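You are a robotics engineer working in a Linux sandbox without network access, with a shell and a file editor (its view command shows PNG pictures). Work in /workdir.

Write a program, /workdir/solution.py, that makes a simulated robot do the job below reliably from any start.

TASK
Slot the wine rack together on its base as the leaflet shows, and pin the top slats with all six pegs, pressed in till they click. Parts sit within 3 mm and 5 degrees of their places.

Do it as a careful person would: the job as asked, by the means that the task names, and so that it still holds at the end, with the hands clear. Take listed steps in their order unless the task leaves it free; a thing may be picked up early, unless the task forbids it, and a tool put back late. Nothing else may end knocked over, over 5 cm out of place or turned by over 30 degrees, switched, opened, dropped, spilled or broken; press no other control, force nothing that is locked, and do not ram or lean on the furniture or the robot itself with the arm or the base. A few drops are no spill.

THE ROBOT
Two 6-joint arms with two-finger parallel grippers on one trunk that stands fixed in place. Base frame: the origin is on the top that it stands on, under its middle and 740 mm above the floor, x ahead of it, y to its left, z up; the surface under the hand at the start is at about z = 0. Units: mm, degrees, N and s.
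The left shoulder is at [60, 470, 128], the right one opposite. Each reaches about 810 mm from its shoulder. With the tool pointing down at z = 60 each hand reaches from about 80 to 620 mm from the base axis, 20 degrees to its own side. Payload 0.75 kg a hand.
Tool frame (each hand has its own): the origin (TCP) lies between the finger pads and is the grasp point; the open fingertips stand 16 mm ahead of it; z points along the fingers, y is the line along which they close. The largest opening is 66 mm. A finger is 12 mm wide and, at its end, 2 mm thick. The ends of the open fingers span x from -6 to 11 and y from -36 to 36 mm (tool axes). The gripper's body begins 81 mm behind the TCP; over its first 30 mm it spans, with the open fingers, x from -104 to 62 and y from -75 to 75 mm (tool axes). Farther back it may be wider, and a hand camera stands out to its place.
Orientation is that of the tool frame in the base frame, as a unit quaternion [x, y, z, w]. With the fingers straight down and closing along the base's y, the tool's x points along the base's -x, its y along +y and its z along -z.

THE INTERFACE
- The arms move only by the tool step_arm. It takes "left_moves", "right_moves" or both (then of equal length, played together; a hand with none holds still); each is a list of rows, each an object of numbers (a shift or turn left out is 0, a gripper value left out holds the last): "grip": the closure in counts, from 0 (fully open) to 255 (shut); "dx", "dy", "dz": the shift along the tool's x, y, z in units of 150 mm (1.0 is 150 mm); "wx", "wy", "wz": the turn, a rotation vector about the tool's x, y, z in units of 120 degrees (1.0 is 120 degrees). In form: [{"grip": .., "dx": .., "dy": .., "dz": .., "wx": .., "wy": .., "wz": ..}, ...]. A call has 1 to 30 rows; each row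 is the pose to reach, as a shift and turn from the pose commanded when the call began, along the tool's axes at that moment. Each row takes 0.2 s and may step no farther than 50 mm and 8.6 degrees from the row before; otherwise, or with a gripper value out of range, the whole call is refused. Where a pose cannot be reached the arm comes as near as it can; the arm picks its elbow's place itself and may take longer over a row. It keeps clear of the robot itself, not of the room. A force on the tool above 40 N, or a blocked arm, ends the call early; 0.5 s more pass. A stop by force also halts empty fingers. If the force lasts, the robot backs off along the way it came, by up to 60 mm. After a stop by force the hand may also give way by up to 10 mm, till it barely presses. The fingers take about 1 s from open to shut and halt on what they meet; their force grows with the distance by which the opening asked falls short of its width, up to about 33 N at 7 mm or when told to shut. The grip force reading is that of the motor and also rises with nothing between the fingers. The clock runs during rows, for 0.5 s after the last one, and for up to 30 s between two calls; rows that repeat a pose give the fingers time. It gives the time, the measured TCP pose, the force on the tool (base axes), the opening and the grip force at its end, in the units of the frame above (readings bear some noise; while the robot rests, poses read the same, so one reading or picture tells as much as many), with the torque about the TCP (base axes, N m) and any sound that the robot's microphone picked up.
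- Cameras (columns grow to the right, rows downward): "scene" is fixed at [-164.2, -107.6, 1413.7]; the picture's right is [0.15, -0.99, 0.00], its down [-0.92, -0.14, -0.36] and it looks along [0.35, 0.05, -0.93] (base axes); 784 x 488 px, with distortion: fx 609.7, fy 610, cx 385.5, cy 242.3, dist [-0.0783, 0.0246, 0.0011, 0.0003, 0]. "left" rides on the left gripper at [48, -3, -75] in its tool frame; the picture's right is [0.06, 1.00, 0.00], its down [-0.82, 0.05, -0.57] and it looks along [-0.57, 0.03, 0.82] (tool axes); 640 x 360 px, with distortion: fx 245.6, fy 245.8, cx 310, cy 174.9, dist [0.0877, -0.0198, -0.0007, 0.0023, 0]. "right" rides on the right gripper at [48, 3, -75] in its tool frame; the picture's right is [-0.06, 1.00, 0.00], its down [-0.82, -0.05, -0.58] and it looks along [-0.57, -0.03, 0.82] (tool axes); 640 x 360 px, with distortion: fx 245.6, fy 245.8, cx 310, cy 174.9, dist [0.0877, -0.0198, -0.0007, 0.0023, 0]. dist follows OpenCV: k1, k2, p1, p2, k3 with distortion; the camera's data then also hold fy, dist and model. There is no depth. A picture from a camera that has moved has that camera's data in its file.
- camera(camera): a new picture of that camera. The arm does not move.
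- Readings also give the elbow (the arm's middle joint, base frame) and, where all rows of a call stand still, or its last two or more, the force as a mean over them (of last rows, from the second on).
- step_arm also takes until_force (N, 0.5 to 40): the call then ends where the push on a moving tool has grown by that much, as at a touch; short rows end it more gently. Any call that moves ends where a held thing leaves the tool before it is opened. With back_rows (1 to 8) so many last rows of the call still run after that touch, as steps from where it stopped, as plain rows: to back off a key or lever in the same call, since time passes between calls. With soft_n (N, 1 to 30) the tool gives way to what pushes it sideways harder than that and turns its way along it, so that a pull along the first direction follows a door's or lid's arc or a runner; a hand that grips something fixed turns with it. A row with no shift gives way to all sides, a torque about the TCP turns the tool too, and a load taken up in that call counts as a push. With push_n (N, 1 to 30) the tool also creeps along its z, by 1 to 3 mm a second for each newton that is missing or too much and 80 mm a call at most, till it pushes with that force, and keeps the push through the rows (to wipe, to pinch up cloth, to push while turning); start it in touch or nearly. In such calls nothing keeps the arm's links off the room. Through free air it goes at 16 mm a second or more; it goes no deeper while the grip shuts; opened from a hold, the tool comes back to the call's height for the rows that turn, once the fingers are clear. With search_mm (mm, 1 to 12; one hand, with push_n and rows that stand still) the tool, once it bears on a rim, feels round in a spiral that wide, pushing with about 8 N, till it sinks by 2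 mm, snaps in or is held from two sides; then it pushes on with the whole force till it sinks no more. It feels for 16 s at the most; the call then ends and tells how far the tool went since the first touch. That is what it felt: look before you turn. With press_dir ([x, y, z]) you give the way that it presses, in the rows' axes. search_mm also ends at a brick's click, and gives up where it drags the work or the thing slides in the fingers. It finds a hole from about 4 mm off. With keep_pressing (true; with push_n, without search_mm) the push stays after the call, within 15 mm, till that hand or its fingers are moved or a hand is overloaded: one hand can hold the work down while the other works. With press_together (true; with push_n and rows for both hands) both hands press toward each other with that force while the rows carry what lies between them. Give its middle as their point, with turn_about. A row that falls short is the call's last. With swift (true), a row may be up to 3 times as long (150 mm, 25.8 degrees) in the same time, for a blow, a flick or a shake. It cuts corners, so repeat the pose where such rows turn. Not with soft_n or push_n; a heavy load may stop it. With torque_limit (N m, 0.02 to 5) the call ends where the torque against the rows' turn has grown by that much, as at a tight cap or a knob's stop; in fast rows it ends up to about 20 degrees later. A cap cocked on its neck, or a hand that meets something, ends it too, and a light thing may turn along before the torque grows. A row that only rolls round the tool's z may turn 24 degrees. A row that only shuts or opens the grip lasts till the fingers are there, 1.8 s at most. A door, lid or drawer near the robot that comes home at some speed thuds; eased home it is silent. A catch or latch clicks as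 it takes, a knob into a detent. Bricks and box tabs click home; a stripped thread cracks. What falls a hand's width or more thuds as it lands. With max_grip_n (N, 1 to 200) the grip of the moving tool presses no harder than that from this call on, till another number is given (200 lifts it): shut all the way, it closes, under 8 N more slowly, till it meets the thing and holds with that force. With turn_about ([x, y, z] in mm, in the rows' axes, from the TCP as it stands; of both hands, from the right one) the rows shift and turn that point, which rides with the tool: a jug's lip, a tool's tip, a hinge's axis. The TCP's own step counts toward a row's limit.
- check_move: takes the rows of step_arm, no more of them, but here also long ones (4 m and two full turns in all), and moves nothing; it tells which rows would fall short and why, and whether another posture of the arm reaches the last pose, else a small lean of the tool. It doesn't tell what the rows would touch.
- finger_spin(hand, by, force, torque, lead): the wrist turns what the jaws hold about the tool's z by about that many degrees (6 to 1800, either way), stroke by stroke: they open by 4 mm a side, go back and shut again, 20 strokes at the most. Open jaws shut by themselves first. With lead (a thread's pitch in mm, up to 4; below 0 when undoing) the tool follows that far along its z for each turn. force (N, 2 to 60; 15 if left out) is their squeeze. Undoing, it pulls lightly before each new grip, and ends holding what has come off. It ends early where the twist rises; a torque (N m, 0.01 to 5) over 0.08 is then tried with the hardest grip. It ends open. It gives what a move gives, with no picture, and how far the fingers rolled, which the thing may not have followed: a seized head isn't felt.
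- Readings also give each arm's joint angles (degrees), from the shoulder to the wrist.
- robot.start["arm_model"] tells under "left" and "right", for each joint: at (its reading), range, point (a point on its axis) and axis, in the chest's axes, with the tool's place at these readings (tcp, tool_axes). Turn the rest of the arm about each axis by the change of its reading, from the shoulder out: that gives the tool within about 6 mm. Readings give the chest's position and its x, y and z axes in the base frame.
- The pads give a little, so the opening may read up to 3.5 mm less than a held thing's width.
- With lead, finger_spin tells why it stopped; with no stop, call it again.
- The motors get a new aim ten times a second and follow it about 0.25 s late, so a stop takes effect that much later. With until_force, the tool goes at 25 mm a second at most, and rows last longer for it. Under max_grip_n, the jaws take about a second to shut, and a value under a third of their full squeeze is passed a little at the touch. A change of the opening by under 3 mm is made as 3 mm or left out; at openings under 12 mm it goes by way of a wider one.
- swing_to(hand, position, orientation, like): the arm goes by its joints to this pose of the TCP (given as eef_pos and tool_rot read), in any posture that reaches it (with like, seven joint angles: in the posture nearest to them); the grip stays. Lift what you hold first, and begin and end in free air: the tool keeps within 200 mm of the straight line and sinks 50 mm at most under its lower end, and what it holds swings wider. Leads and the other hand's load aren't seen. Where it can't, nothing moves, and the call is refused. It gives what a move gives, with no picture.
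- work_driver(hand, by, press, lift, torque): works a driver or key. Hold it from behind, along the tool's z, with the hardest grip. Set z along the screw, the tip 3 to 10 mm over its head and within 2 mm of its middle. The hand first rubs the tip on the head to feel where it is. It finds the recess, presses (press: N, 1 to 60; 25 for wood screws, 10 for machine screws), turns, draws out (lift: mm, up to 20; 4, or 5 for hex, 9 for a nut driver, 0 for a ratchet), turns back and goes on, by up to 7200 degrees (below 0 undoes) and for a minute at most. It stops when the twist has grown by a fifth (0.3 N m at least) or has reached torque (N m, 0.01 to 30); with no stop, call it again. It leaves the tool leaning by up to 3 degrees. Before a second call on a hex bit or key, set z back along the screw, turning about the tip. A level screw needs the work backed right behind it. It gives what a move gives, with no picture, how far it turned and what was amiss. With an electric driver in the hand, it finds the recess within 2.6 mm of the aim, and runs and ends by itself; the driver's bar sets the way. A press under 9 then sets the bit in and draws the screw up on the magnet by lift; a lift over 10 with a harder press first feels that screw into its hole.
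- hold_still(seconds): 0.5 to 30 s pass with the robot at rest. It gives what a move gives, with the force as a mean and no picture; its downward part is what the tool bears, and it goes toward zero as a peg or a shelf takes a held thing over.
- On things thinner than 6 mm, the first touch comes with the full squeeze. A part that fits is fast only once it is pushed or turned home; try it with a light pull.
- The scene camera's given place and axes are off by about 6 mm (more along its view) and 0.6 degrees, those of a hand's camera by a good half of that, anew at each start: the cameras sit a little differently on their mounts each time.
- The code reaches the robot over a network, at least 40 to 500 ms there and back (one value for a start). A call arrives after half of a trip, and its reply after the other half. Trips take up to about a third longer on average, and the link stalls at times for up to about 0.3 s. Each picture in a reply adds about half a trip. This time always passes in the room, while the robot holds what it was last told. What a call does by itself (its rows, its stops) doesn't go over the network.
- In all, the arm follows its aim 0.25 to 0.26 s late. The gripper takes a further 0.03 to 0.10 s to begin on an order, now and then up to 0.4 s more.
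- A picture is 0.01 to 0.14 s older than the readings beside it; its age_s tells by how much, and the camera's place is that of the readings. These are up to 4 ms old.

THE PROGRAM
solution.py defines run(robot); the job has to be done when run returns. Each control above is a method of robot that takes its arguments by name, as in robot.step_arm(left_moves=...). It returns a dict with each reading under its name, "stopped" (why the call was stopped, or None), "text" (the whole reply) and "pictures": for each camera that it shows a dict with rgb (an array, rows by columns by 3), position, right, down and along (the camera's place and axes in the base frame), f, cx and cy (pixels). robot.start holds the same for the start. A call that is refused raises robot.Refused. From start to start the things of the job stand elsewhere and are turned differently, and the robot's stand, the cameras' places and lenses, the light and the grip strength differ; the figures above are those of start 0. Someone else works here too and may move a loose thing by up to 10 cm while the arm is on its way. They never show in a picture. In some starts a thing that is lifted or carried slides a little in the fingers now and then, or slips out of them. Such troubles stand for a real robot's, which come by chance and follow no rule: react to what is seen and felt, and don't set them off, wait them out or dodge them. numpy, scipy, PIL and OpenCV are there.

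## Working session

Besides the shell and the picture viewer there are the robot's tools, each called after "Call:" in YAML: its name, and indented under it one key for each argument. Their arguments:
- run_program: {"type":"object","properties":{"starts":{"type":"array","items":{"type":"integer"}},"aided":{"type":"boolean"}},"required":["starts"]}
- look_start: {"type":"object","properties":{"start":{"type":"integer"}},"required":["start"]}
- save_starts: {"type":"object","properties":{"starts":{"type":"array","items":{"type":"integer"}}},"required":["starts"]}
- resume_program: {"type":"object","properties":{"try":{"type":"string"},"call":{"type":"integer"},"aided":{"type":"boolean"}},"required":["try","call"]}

Start 0 reads:
clock: 0.0
left_eef_pos: [345.2, 80.0, 214.0]
left_tool_rot: [0.0, 1.0, 0.006, -0.004]
left_force: [0.3, -0.5, 0.5]
left_torque: [0.0, 0.01, 0.0]
left_width: 65.9
left_finger_force: 0.1
left_joint angles: [53.8, 27.1, 0.0, 54.1, 0.0, 99.7, 53.7]
left_elbow: [172.0, 317.1, 368.1]
right_eef_pos: [382.1, -262.7, 216.1]
right_tool_rot: [0.0, 1.0, -0.003, -0.004]
right_force: [1.0, -0.1, -0.1]
right_torque: [0.01, 0.0, 0.0]
right_width: 65.9
right_finger_force: 0.0
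right_joint angles: [32.8, 4.9, 0.0, 86.2, 0.0, 89.5, 32.7]
right_elbow: [131.8, -424.0, 421.9]
chest position: [-0.0, -0.1, 127.8]
chest axes: [[1.0, 0.0, 0.0], [0.0, 1.0, 0.0], [0.0, 0.0, 1.0]]
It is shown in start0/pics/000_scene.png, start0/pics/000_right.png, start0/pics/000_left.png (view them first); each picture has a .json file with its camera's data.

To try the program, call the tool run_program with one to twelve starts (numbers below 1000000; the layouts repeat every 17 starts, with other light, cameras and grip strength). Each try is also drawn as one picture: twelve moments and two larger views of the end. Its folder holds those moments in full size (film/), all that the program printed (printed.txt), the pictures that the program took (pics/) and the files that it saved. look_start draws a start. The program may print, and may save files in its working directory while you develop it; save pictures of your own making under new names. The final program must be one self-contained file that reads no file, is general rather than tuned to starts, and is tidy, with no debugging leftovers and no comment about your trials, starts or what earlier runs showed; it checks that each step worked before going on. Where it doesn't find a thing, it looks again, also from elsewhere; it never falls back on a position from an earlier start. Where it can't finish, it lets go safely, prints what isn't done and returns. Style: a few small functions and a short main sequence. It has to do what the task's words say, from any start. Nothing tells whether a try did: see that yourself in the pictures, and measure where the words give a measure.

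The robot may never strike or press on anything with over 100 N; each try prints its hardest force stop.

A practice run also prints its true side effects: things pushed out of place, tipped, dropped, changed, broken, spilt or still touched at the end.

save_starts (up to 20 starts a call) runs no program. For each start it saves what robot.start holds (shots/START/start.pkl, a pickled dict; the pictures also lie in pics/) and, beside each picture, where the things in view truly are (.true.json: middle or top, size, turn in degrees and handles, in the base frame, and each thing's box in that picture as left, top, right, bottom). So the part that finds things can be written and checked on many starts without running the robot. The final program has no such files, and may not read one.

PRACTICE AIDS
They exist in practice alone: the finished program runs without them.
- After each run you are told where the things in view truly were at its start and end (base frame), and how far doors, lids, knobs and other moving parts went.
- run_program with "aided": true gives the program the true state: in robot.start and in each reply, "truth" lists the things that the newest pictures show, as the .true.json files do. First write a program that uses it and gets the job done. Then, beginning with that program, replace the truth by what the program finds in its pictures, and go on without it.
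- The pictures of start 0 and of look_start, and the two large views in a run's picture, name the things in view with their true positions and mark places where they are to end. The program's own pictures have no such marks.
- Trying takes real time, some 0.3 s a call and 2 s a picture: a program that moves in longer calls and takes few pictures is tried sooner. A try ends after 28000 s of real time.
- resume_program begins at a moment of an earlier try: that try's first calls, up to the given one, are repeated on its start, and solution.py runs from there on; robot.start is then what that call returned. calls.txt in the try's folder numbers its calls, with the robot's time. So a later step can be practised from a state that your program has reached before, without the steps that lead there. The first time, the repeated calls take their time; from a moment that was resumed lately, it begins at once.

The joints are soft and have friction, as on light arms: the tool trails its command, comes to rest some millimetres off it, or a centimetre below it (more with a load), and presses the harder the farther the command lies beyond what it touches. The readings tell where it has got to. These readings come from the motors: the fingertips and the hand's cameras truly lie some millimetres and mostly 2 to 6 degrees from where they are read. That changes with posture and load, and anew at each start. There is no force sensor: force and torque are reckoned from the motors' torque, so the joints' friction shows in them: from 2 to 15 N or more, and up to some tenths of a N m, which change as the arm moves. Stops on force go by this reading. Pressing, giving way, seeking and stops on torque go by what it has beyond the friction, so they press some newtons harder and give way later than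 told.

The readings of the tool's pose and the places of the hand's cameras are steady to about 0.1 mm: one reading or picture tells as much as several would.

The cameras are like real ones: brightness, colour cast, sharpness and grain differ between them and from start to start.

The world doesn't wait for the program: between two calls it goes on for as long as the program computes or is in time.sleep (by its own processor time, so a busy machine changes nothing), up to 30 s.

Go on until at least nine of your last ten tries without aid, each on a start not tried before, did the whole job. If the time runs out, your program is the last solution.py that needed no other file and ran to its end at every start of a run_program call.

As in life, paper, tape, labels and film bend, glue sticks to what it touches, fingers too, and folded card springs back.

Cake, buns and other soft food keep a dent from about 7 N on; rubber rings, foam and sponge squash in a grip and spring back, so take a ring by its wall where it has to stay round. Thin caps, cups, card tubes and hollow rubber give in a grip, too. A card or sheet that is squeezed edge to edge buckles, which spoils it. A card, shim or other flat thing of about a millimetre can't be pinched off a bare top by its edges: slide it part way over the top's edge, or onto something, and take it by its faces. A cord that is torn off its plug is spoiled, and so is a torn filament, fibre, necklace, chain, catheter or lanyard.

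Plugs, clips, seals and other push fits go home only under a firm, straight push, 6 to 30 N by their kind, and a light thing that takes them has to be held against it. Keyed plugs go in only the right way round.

```bash
cd /workdir; ls -laR . | head -50; cat start0/pics/*.json; nproc; free -g; python3 -V; pip list 2>/dev/null | head -50
```

```text
.:
total 16
drwxr-xr-x  4 agent agent 4096 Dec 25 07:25 .
drwxr-xr-x 22 root  root  4096 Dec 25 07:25 ..
drwxr-xr-x  2 agent agent 4096 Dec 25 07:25 pics
drwxr-xr-x  3 agent agent 4096 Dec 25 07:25 start0

./pics:
total 8
drwxr-xr-x 2 agent agent 4096 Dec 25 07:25 .
drwxr-xr-x 4 agent agent 4096 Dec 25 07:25 ..

./start0:
total 12
drwxr-xr-x 3 agent agent 4096 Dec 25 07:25 .
drwxr-xr-x 4 agent agent 4096 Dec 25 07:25 ..
drwxr-xr-x 2 agent agent 4096 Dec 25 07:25 pics

./start0/pics:
total 1144
drwxr-xr-x 2 agent agent   4096 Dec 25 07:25 .
drwxr-xr-x 3 agent agent   4096 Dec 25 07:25 ..
-rw-r--r-- 1 agent agent    272 Jan  1  1970 000_left.json
-rw-r--r-- 1 agent agent 327011 Jan  1  1970 000_left.png
-rw-r--r-- 1 agent agent    276 Jan  1  1970 000_right.json
-rw-r--r-- 1 agent agent 328848 Jan  1  1970 000_right.png
-rw-r--r-- 1 agent agent    276 Jan  1  1970 000_scene.json
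-rw-r--r-- 1 agent agent 490449 Jan  1  1970 000_scene.png
{"position": [298.7, 76.4, 288.8], "right": [-0.0584, 0.9983, 0.0124], "down": [0.8222, 0.041, 0.5677], "along": [0.5663, 0.0433, -0.8231], "f": 245.6, "cx": 310.0, "cy": 174.9, "fy": 245.8, "dist": [0.0877, -0.0198, -0.0007, 0.0023, 0], "model": "radial", "age_s": 0.098}{"position": [334.4, -259.3, 291.4], "right": [0.0605, 0.9982, -0.0066], "down": [0.8218, -0.0461, 0.568], "along": [0.5667, -0.0397, -0.8231], "f": 245.6, "cx": 310.0, "cy": 174.9, "fy": 245.8, "dist": [0.0877, -0.0198, -0.0007, 0.0023, 0], "model": "radial", "age_s": 0.126}{"position": [-164.2, -107.6, 1413.7], "right": [0.1524, -0.9883, 0.0], "down": [-0.9235, -0.1424, -0.3563], "along": [0.3521, 0.0543, -0.9344], "f": 609.7, "cx": 385.5, "cy": 242.3, "fy": 610.0, "dist": [-0.0783, 0.0246, 0.0011, 0.0003, 0], "model": "radial", "age_s": 0.098}2
               total        used        free      shared  buff/cache   available
Mem:               3           0           3           0           0           3
Swap:              0           0           0
Python 3.13.15
```

View /workdir/start0/pics/000_scene.png

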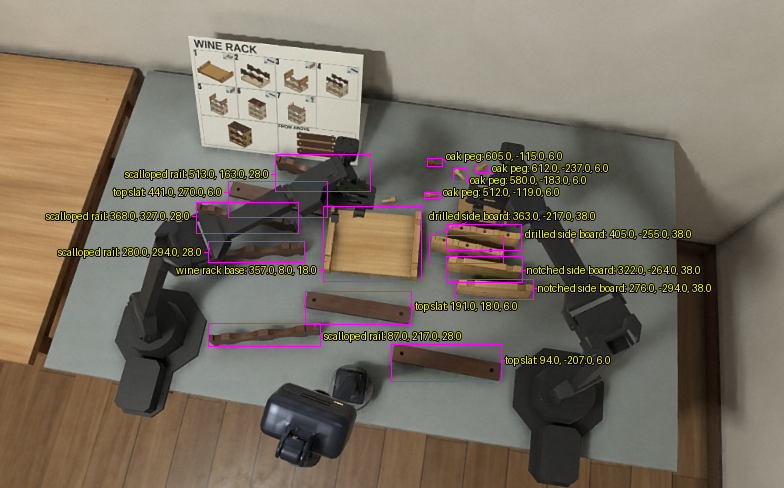

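View /workdir/start0/pics/000_right.png

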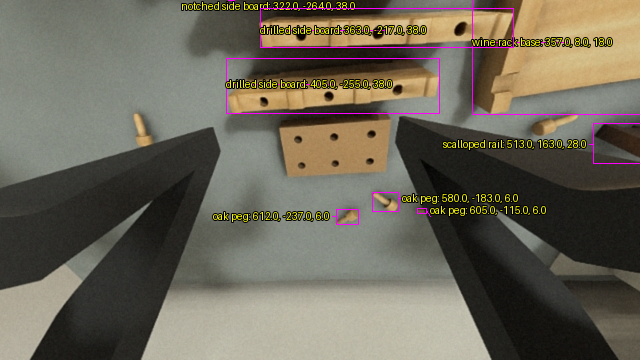

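View /workdir/start0/pics/000_left.png

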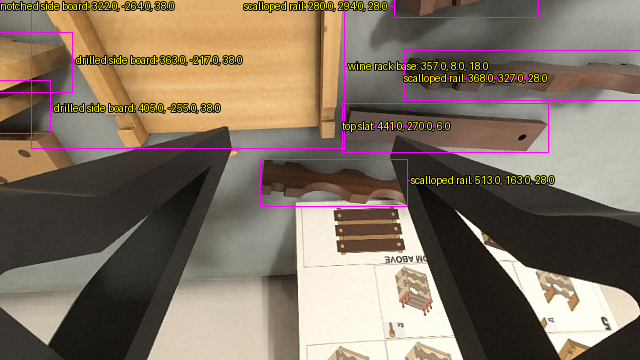

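Call:
save_starts:
  starts: [0,1,2,3,4,5,6,7,8,9,10,11,12,13,14,15,16]

```text
shots/0: start.pkl, pics/000_scene.true.json, pics/000_right.true.json, pics/000_left.true.json
shots/1: start.pkl, pics/000_scene.true.json, pics/000_right.true.json, pics/000_left.true.json
shots/2: start.pkl, pics/000_scene.true.json, pics/000_right.true.json, pics/000_left.true.json
shots/3: start.pkl, pics/000_scene.true.json, pics/000_right.true.json, pics/000_left.true.json
shots/4: start.pkl, pics/000_scene.true.json, pics/000_right.true.json, pics/000_left.true.json
shots/5: start.pkl, pics/000_scene.true.json, pics/000_right.true.json, pics/000_left.true.json
shots/6: start.pkl, pics/000_scene.true.json, pics/000_right.true.json, pics/000_left.true.json
shots/7: start.pkl, pics/000_scene.true.json, pics/000_right.true.json, pics/000_left.true.json
shots/8: start.pkl, pics/000_scene.true.json, pics/000_right.true.json, pics/000_left.true.json
shots/9: start.pkl, pics/000_scene.true.json, pics/000_right.true.json, pics/000_left.true.json
shots/10: start.pkl, pics/000_scene.true.json, pics/000_right.true.json, pics/000_left.true.json
shots/11: start.pkl, pics/000_scene.true.json, pics/000_right.true.json, pics/000_left.true.json
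shots/12: start.pkl, pics/000_scene.true.json, pics/000_right.true.json, pics/000_left.true.json
shots/13: start.pkl, pics/000_scene.true.json, pics/000_right.true.json, pics/000_left.true.json
shots/14: start.pkl, pics/000_scene.true.json, pics/000_right.true.json, pics/000_left.true.json
shots/15: start.pkl, pics/000_scene.true.json, pics/000_right.true.json, pics/000_left.true.json
shots/16: start.pkl, pics/000_scene.true.json, pics/000_right.true.json, pics/000_left.true.json
```

Call:
look_start:
  start: 1

```text
clock: 0.0
left_eef_pos: [383.9, 323.3, 256.6]
left_tool_rot: [0.002, 1.0, 0.002, -0.005]
left_force: [0.4, 0.5, 0.3]
left_torque: [0.04, 0.0, -0.05]
left_width: 66.1
left_finger_force: 0.0
left_joint angles: [24.3, -0.1, 0.0, 84.8, 0.0, 95.9, 24.1]
left_elbow: [114.0, 446.2, 427.9]
right_eef_pos: [350.1, -52.6, 214.1]
right_tool_rot: [0.0, 1.0, -0.005, -0.004]
right_force: [-0.4, -1.7, -0.7]
right_torque: [0.02, -0.01, -0.01]
right_width: 66.1
right_finger_force: 0.1
right_joint angles: [55.2, 34.9, 0.0, 40.8, 0.1, 105.1, 55.1]
right_elbow: [185.9, -289.0, 340.1]
chest position: [-0.1, 0.1, 128.2]
chest axes: [[1.0, 0.0, 0.0], [0.0, 1.0, 0.0], [0.0, 0.0, 1.0]]
pictures: runs/002_start1/pics/000_scene.png, runs/002_start1/pics/000_right.png, runs/002_start1/pics/000_left.png
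```

```bash
cd /workdir; ls -R shots/0 runs; cat shots/0/pics/000_scene.true.json; echo; cat shots/0/pics/000_right.true.json; echo; python3 -c "
import pickle
d=pickle.load(open('shots/0/start.pkl','rb'))
for k,v in d.items():
    if k=='pictures':
        for c,p in v.items():
            print(c,{a:(b.shape if hasattr(b,'shape') and b.ndim==3 else b) for a,b in p.items()})
    else: print(k,repr(v))
"; python3 -c "
import cv2,numpy,scipy,PIL
print(cv2.__version__,numpy.__version__,scipy.__version__,PIL.__version__)"; python3 -c "import matplotlib; print(matplotlib.__version__)"; python3 -c "import torch"; which gcc g++ cc
```

```text
runs:
002_start1

runs/002_start1:
pics

runs/002_start1/pics:
000_left.json
000_left.png
000_right.json
000_right.png
000_scene.json
000_scene.png

shots/0:
pics
start.pkl

shots/0/pics:
000_left.json
000_left.png
000_left.true.json
000_right.json
000_right.png
000_right.true.json
000_scene.json
000_scene.png
000_scene.true.json
{"time_s": 0.0, "things": [{"name": "wine rack base", "centre": [357.0, 8.0, 18.0], "size": [225.0, 170.0, 36.0], "yaw": -86.0, "tilt": 0, "foot_top_z": [0.0, 36.0], "box": [323, 206, 421, 281]}, {"name": "scalloped rail", "centre": [87.0, 217.0, 28.0], "size": [250.0, 15.0, 56.0], "yaw": -75.0, "tilt": 0, "foot_top_z": [0.0, 56.0], "box": [208, 323, 320, 346]}, {"name": "scalloped rail", "centre": [368.0, 327.0, 28.0], "size": [250.0, 15.0, 56.0], "yaw": -91.0, "tilt": 0, "foot_top_z": [0.0, 56.0], "box": [196, 202, 298, 233]}, {"name": "notched side board", "centre": [322.0, -264.0, 38.0], "size": [170.0, 15.0, 76.0], "yaw": -90.0, "tilt": 0, "foot_top_z": [0.0, 76.0], "box": [446, 256, 522, 282]}, {"name": "notched side board", "centre": [276.0, -294.0, 38.0], "size": [170.0, 15.0, 76.0], "yaw": -86.0, "tilt":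 0, "foot_top_z": [0.0, 76.0], "box": [455, 279, 533, 299]}, {"name": "scalloped rail", "centre": [280.0, 294.0, 28.0], "size": [250.0, 15.0, 56.0], "yaw": -76.0, "tilt": 0, "foot_top_z": [0.0, 56.0], "box": [208, 241, 304, 262]}, {"name": "scalloped rail", "centre": [513.0, 163.0, 28.0], "size": [250.0, 15.0, 56.0], "yaw": -98.0, "tilt": 0, "foot_top_z": [0.0, 56.0], "box": [275, 154, 370, 191]}, {"name": "drilled side board", "centre": [363.0, -217.0, 38.0], "size": [170.0, 15.0, 76.0], "yaw": -95.0, "tilt": 0, "foot_top_z": [0.0, 76.0], "box": [429, 235, 503, 263]}, {"name": "drilled side board", "centre": [405.0, -255.0, 38.0], "size": [170.0, 15.0, 76.0], "yaw": -90.0, "tilt": 0, "foot_top_z": [0.0, 76.0], "box": [446, 224, 521, 250]}, {"name": "top slat", "centre": [191.0, 18.0, 6.0], "size": [250.0, 40.0, 12.0], "yaw": -90.0, "tilt": 0, "foot_top_z": [0.0, 12.0], "box": [305, 291, 411, 324]}, {"name": "top slat", "centre": [441.0, 270.0, 6.0], "size": [250.0, 40.0, 12.0], "yaw": -94.0, "tilt": 0, "foot_top_z": [0.0, 12.0], "box": [228, 181, 327, 217]}, {"name": "top slat", "centre": [94.0, -207.0, 6.0], "size": [250.0, 40.0, 12.0], "yaw": 88.0, "tilt": 0, "foot_top_z": [0.0, 12.0], "box": [391, 344, 501, 381]}, {"name": "oak peg", "centre": [512.0, -119.0, 6.0], "size": [16.0, 16.0, 38.0], "yaw": -18.0, "tilt": 80, "foot_top_z": [-6.0, 19.0], "box": [424, 192, 439, 198]}, {"name": "oak peg", "centre": [580.0, -183.0, 6.0], "size": [16.0, 16.0, 38.0], "yaw": -70.0, "tilt": 80, "foot_top_z": [-6.0, 19.0], "box": [453, 168, 466, 181]}, {"name": "oak peg", "centre": [612.0, -237.0, 6.0], "size": [16.0, 16.0, 38.0], "yaw": 11.0, "tilt": 80, "foot_top_z": [-6.0, 19.0], "box": [475, 163, 488, 172]}, {"name": "oak peg", "centre": [605.0, -115.0, 6.0], "size": [16.0, 16.0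, 38.0], "yaw": -37.0, "tilt": 80, "foot_top_z": [-7.0, 19.0], "box": [427, 158, 442, 166]}]}
{"time_s": 0.0, "things": [{"name": "wine rack base", "centre": [357.0, 8.0, 18.0], "size": [225.0, 170.0, 36.0], "yaw": -86.0, "tilt": 0, "foot_top_z": [0.0, 36.0], "box": [472, -24, 665, 114]}, {"name": "scalloped rail", "centre": [87.0, 217.0, 28.0], "size": [250.0, 15.0, 56.0], "yaw": -75.0, "tilt": 0, "foot_top_z": [0.0, 56.0]}, {"name": "scalloped rail", "centre": [368.0, 327.0, 28.0], "size": [250.0, 15.0, 56.0], "yaw": -91.0, "tilt": 0, "foot_top_z": [0.0, 56.0]}, {"name": "notched side board", "centre": [322.0, -264.0, 38.0], "size": [170.0, 15.0, 76.0], "yaw": -90.0, "tilt": 0, "foot_top_z": [0.0, 76.0], "box": [181, -15, 288, -4]}, {"name": "notched side board", "centre": [276.0, -294.0, 38.0], "size": [170.0, 15.0, 76.0], "yaw": -86.0, "tilt": 0, "foot_top_z": [0.0, 76.0]}, {"name": "scalloped rail", "centre": [280.0, 294.0, 28.0], "size": [250.0, 15.0, 56.0], "yaw": -76.0, "tilt": 0, "foot_top_z": [0.0, 56.0]}, {"name": "scalloped rail", "centre": [513.0, 163.0, 28.0], "size": [250.0, 15.0, 56.0], "yaw": -98.0, "tilt": 0, "foot_top_z": [0.0, 56.0], "box": [593, 123, 663, 163]}, {"name": "drilled side board", "centre": [363.0, -217.0, 38.0], "size": [170.0, 15.0, 76.0], "yaw": -95.0, "tilt": 0, "foot_top_z": [0.0, 76.0], "box": [260, 8, 513, 47]}, {"name": "drilled side board", "centre": [405.0, -255.0, 38.0], "size": [170.0, 15.0, 76.0], "yaw": -90.0, "tilt": 0, "foot_top_z": [0.0, 76.0], "box": [226, 58, 439, 113]}, {"name": "top slat", "centre": [191.0, 18.0, 6.0], "size": [250.0, 40.0, 12.0], "yaw": -90.0, "tilt": 0, "foot_top_z": [0.0, 12.0]}, {"name": "top slat", "centre": [441.0, 270.0, 6.0], "size": [250.0, 40.0, 12.0], "yaw": -94.0, "tilt": 0, "foot_top_z":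 [0.0, 12.0]}, {"name": "top slat", "centre": [94.0, -207.0, 6.0], "size": [250.0, 40.0, 12.0], "yaw": 88.0, "tilt": 0, "foot_top_z": [0.0, 12.0]}, {"name": "oak peg", "centre": [512.0, -119.0, 6.0], "size": [16.0, 16.0, 38.0], "yaw": -18.0, "tilt": 80, "foot_top_z": [-6.0, 19.0]}, {"name": "oak peg", "centre": [580.0, -183.0, 6.0], "size": [16.0, 16.0, 38.0], "yaw": -70.0, "tilt": 80, "foot_top_z": [-6.0, 19.0], "box": [372, 192, 398, 211]}, {"name": "oak peg", "centre": [612.0, -237.0, 6.0], "size": [16.0, 16.0, 38.0], "yaw": 11.0, "tilt": 80, "foot_top_z": [-6.0, 19.0], "box": [336, 209, 358, 224]}, {"name": "oak peg", "centre": [605.0, -115.0, 6.0], "size": [16.0, 16.0, 38.0], "yaw": -37.0, "tilt": 80, "foot_top_z": [-7.0, 19.0], "box": [417, 208, 426, 213]}]}
stopped None
text 'clock: 0.0\nleft_eef_pos: [345.2, 80.0, 214.0]\nleft_tool_rot: [0.0, 1.0, 0.006, -0.004]\nleft_force: [0.3, -0.5, 0.5]\nleft_torque: [0.0, 0.01, 0.0]\nleft_width: 65.9\nleft_finger_force: 0.1\nleft_joint angles: [53.8, 27.1, 0.0, 54.1, 0.0, 99.7, 53.7]\nleft_elbow: [172.0, 317.1, 368.1]\nright_eef_pos: [382.1, -262.7, 216.1]\nright_tool_rot: [0.0, 1.0, -0.003, -0.004]\nright_force: [1.0, -0.1, -0.1]\nright_torque: [0.01, 0.0, 0.0]\nright_width: 65.9\nright_finger_force: 0.0\nright_joint angles: [32.8, 4.9, 0.0, 86.2, 0.0, 89.5, 32.7]\nright_elbow: [131.8, -424.0, 421.9]\nchest position: [-0.0, -0.1, 127.8]\nchest axes: [[1.0, 0.0, 0.0], [0.0, 1.0, 0.0], [0.0, 0.0, 1.0]]'
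clock 0.0
left_eef_pos [345.2, 80.0, 214.0]
left_tool_rot [0.0, 1.0, 0.006, -0.004]
left_force [0.3, -0.5, 0.5]
left_torque [0.0, 0.01, 0.0]
left_width 65.9
left_finger_force 0.1
left_joint angles [53.8, 27.1, 0.0, 54.1, 0.0, 99.7, 53.7]
left_elbow [172.0, 317.1, 368.1]
right_eef_pos [382.1, -262.7, 216.1]
right_tool_rot [0.0, 1.0, -0.003, -0.004]
right_force [1.0, -0.1, -0.1]
right_torque [0.01, 0.0, 0.0]
right_width 65.9
right_finger_force 0.0
right_joint angles [32.8, 4.9, 0.0, 86.2, 0.0, 89.5, 32.7]
right_elbow [131.8, -424.0, 421.9]
chest position [-0.0, -0.1, 127.8]
chest axes [[1.0, 0.0, 0.0], [0.0, 1.0, 0.0], [0.0, 0.0, 1.0]]
scene {'position': array([-164.2, -107.6, 1413.7]), 'right': array([ 0.1524, -0.9883,  0.    ]), 'down': array([-0.9235, -0.1424, -0.3563]), 'along': array([ 0.3521,  0.0543, -0.9344]), 'f': 609.7, 'cx': 385.5, 'cy': 242.3, 'fy': 610.0, 'dist': array([-0.0783,  0.0246,  0.0011,  0.0003,  0.    ]), 'model': 'radial', 'age_s': 0.098, 'rgb': (488, 784, 3)}
right {'position': array([ 334.4, -259.3,  291.4]), 'right': array([ 0.0605,  0.9982, -0.0066]), 'down': array([ 0.8218, -0.0461,  0.568 ]), 'along': array([ 0.5667, -0.0397, -0.8231]), 'f': 245.6, 'cx': 310.0, 'cy': 174.9, 'fy': 245.8, 'dist': array([ 0.0877, -0.0198, -0.0007,  0.0023,  0.    ]), 'model': 'radial', 'age_s': 0.126, 'rgb': (360, 640, 3)}
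left {'position': array([298.7,  76.4, 288.8]), 'right': array([-0.0584,  0.9983,  0.0124]), 'down': array([0.8222, 0.041 , 0.5677]), 'along': array([ 0.5663,  0.0433, -0.8231]), 'f': 245.6, 'cx': 310.0, 'cy': 174.9, 'fy': 245.8, 'dist': array([ 0.0877, -0.0198, -0.0007,  0.0023,  0.    ]), 'model': 'radial', 'age_s': 0.098, 'rgb': (360, 640, 3)}
arm_model {'left': {'at': [53.81, 27.12, 0.0, 54.09, 0.04, 99.68, 53.74], 'range': [[-175.0, 175.0], [-104.0, 70.0], [0.0, 0.0], [2.0, 178.0], [-175.0, 175.0], [-105.0, 126.0], [-175.0, 175.0]], 'point': [[60.0, 470.0, -48.0], [60.0, 470.0, 0.0], [60.0, 470.0, 0.0], [172.1, 316.9, 239.9], [288.8, 157.4, 270.5], [347.1, 77.6, 285.7], [346.1, 78.9, 181.0]], 'axis': [[0.0, 0.0, -1.0], [0.807, 0.5905, 0.0], [0.0, 0.0, 0.0], [0.807, 0.5905, 0.0], [-0.5836, 0.7975, -0.1528], [0.8071, 0.5904, -0.0007], [0.0098, -0.0122, 0.9999]], 'slides': [False, False, False, False, False, False, False], 'tcp': [345.2, 80.0, 86.0], 'tool_axes': [[-1.0, 0.0005, 0.009], [0.0006, 0.9999, 0.0122], [-0.009, 0.0122, -0.9999]]}, 'right': {'at': [32.76, 4.95, 0.0, 86.2, 0.03, 89.47, 32.7], 'range': [[-175.0, 175.0], [-104.0, 70.0], [0.0, 0.0], [2.0, 178.0], [-175.0, 175.0], [-105.0, 126.0], [-175.0, 175.0]], 'point': [[60.0, -470.0, -48.0], [60.0, -470.0, 0.0], [60.0, -470.0, 0.0], [131.7, -423.9, 293.8], [299.8, -315.7, 289.8], [383.9, -261.6, 287.8], [382.9, -262.2, 183.1]], 'axis': [[0.0, 0.0, 1.0], [-0.5411, 0.841, 0.0], [0.0, 0.0, 0.0], [-0.5411, 0.841, 0.0], [0.8408, 0.541, -0.02], [-0.5411, 0.841, 0.0005], [-0.0092, -0.0054, -0.9999]], 'slides': [False, False, False, False, False, False, False], 'tcp': [382.1, -262.7, 88.1], 'tool_axes': [[-1.0, -0.0001, 0.0084], [-0.0001, 1.0, -0.0054], [-0.0084, -0.0054, -1.0]]}}
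4.12.0 2.3.5 1.16.1 12.3.0Traceback (most recent call last):
  File "<string>", line 1, in <module>
    import matplotlib; print(matplotlib.__version__)
    ^^^^^^^^^^^^^^^^^
ModuleNotFoundError: No module named 'matplotlib'
Traceback (most recent call last):
  File "<string>", line 1, in <module>
    import torch
ModuleNotFoundError: No module named 'torch'
which: no gcc in (/usr/local/sbin:/usr/local/bin:/usr/sbin:/usr/bin:/sbin:/bin)
which: no g++ in (/usr/local/sbin:/usr/local/bin:/usr/sbin:/usr/bin:/sbin:/bin)
which: no cc in (/usr/local/sbin:/usr/local/bin:/usr/sbin:/usr/bin:/sbin:/bin)
```

View /workdir/runs/002_start1/pics/000_scene.png

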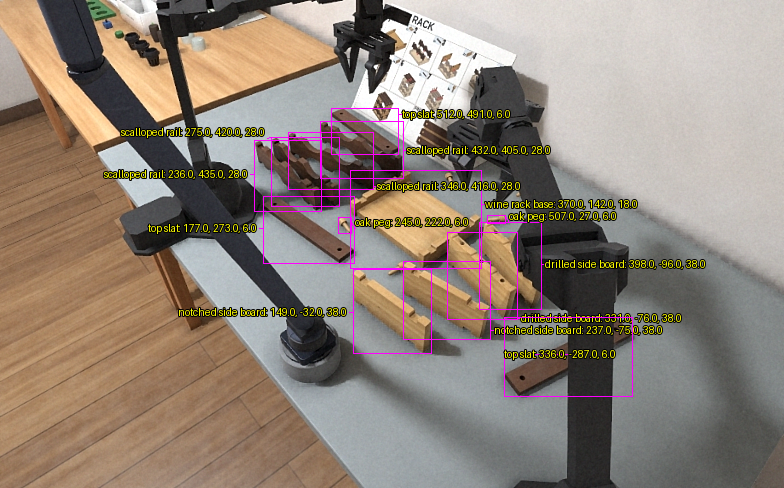

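```bash
cd /workdir; mkdir -p dev v; cat > dev/sheet.py <<'E'
import cv2,numpy as np,pickle,json
ims=[]
for s in range(17):
    d=pickle.load(open(f'shots/{s}/start.pkl','rb'))
    p=d['pictures']['scene']
    print(s,p['position'],p['along'],p['f'],p['rgb'].shape,d['left_eef_pos'],d['right_eef_pos'],d['chest position'],d['arm_model']['left']['point'][1],d['arm_model']['right']['point'][1], d['pictures']['left']['f'],d['pictures']['left']['rgb'].shape)
    im=cv2.resize(p['rgb'][:,:,::-1],(784,488)).copy()
    cv2.putText(im,str(s),(10,30),0,1,(0,0,255),2)
    ims.append(im)
ims.append(ims[0]*0)
for k in range(3):
    a=ims[6*k:6*k+6]
    cv2.imwrite(f'v/sheet{k}.png',np.vstack([np.hstack(a[0:2]),np.hstack(a[2:4]),np.hstack(a[4:6])]))
E
python3 dev/sheet.py
```

```text
0 [-164.2 -107.6 1413.7] [ 0.3521  0.0543 -0.9344] 609.7 (488, 784, 3) [345.2, 80.0, 214.0] [382.1, -262.7, 216.1] [-0.0, -0.1, 127.8] [60.0, 470.0, 0.0] [60.0, -470.0, 0.0] 245.6 (360, 640, 3)
1 [-232.2 -460.9  756.1] [ 0.4658  0.549  -0.6939] 525.1 (488, 784, 3) [383.9, 323.3, 256.6] [350.1, -52.6, 214.1] [-0.1, 0.1, 128.2] [60.0, 470.0, 0.0] [60.0, -470.0, 0.0] 245.6 (360, 640, 3)
2 [-277.2 1247.2 1378.1] [ 0.3506 -0.6326 -0.6906] 609.7 (488, 784, 3) [389.4, 624.5, 201.3] [325.8, -317.6, 304.7] [-0.2, -0.0, 127.9] [60.0, 470.0, 0.0] [60.0, -470.0, 0.0] 245.6 (360, 640, 3)
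3 [-38.2 500.8 971.8] [ 0.3777 -0.4648 -0.8008] 475.7 (488, 784, 3) [396.2, 470.4, 251.0] [334.9, -371.7, 255.0] [0.0, -0.0, 128.0] [60.0, 470.0, 0.0] [60.0, -470.0, 0.0] 245.6 (360, 640, 3)
4 [-183.2 1199.6 1317.5] [ 0.2867 -0.66   -0.6944] 609.7 (488, 784, 3) [352.6, 38.0, 212.8] [294.4, -297.7, 343.1] [0.0, -0.0, 128.2] [60.0, 470.0, 0.0] [60.0, -470.0, 0.0] 245.6 (360, 640, 3)
5 [190.5 893.4 653. ] [ 0.1936 -0.7612 -0.6189] 504.1 (488, 784, 3) [334.7, 117.3, 215.6] [328.0, -133.5, 265.0] [0.1, -0.0, 127.9] [60.0, 470.0, 0.0] [60.0, -470.0, 0.0] 245.6 (360, 640, 3)
6 [-34.1 432.6 944.4] [ 0.3841 -0.386  -0.8387] 524.9 (488, 784, 3) [290.2, 8.8, 215.3] [418.1, -332.2, 245.8] [-0.0, 0.2, 127.9] [60.0, 470.0, 0.0] [60.0, -470.0, 0.0] 245.6 (360, 640, 3)
7 [-542.9  856.5 1454.8] [ 0.469  -0.4549 -0.757 ] 609.7 (488, 784, 3) [289.9, 14.3, 213.2] [350.8, -321.6, 303.2] [-0.2, -0.1, 128.1] [60.0, 470.0, 0.0] [60.0, -470.0, 0.0] 245.6 (360, 640, 3)
8 [-173.5   61.4 1445.4] [ 0.3385 -0.0224 -0.9407] 609.7 (488, 784, 3) [322.6, 146.8, 216.4] [395.8, -470.6, 213.6] [0.1, 0.1, 128.0] [60.0, 470.0, 0.0] [60.0, -470.0, 0.0] 245.6 (360, 640, 3)
9 [-220.4  893.7 1591.7] [ 0.3025 -0.4479 -0.8413] 609.7 (488, 784, 3) [345.8, 77.9, 213.7] [268.8, -230.7, 319.7] [0.1, 0.1, 127.9] [60.0, 470.0, 0.0] [60.0, -470.0, 0.0] 245.6 (360, 640, 3)
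10 [-275.6  860.9 1580. ] [ 0.3414 -0.4477 -0.8264] 609.7 (488, 784, 3) [289.7, 19.4, 214.5] [312.2, -278.1, 291.0] [0.1, 0.0, 127.9] [60.0, 470.0, 0.0] [60.0, -470.0, 0.0] 245.6 (360, 640, 3)
11 [ 66.9 764.2 902. ] [ 0.2823 -0.5813 -0.7632] 508.6 (488, 784, 3) [277.0, 86.4, 272.5] [368.8, -197.6, 215.6] [0.1, 0.1, 128.0] [60.0, 470.0, 0.0] [60.0, -470.0, 0.0] 245.6 (360, 640, 3)
12 [173.1 902.4 658.6] [ 0.2232 -0.7678 -0.6006] 528.6 (488, 784, 3) [375.3, 185.3, 215.0] [327.9, -133.4, 259.9] [0.2, 0.1, 127.9] [60.0, 470.0, 0.0] [60.0, -470.0, 0.0] 245.6 (360, 640, 3)
13 [-264.  -741.  1580.4] [ 0.3624  0.4381 -0.8226] 609.7 (488, 784, 3) [327.4, 135.8, 263.4] [366.0, -202.4, 215.2] [-0.1, 0.0, 127.9] [60.0, 470.0, 0.0] [60.0, -470.0, 0.0] 245.6 (360, 640, 3)
14 [-252.9 -485.   875.2] [ 0.5299  0.4836 -0.6967] 543.5 (488, 784, 3) [325.0, 140.7, 238.5] [395.9, -469.6, 233.8] [0.0, -0.0, 128.1] [60.0, 470.0, 0.0] [60.0, -470.0, 0.0] 245.6 (360, 640, 3)
15 [-181.2  807.1 1090. ] [ 0.3945 -0.5647 -0.7249] 609.7 (488, 784, 3) [290.0, 7.6, 214.8] [445.2, -376.0, 217.2] [-0.3, 0.1, 128.1] [60.0, 470.0, 0.0] [60.0, -470.0, 0.0] 245.6 (360, 640, 3)
16 [-212.9 1266.9 1207.9] [ 0.3293 -0.7033 -0.63  ] 609.7 (488, 784, 3) [289.9, 7.8, 213.5] [297.4, -294.4, 324.4] [-0.1, -0.2, 128.0] [60.0, 470.0, 0.0] [60.0, -470.0, 0.0] 245.6 (360, 640, 3)
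```

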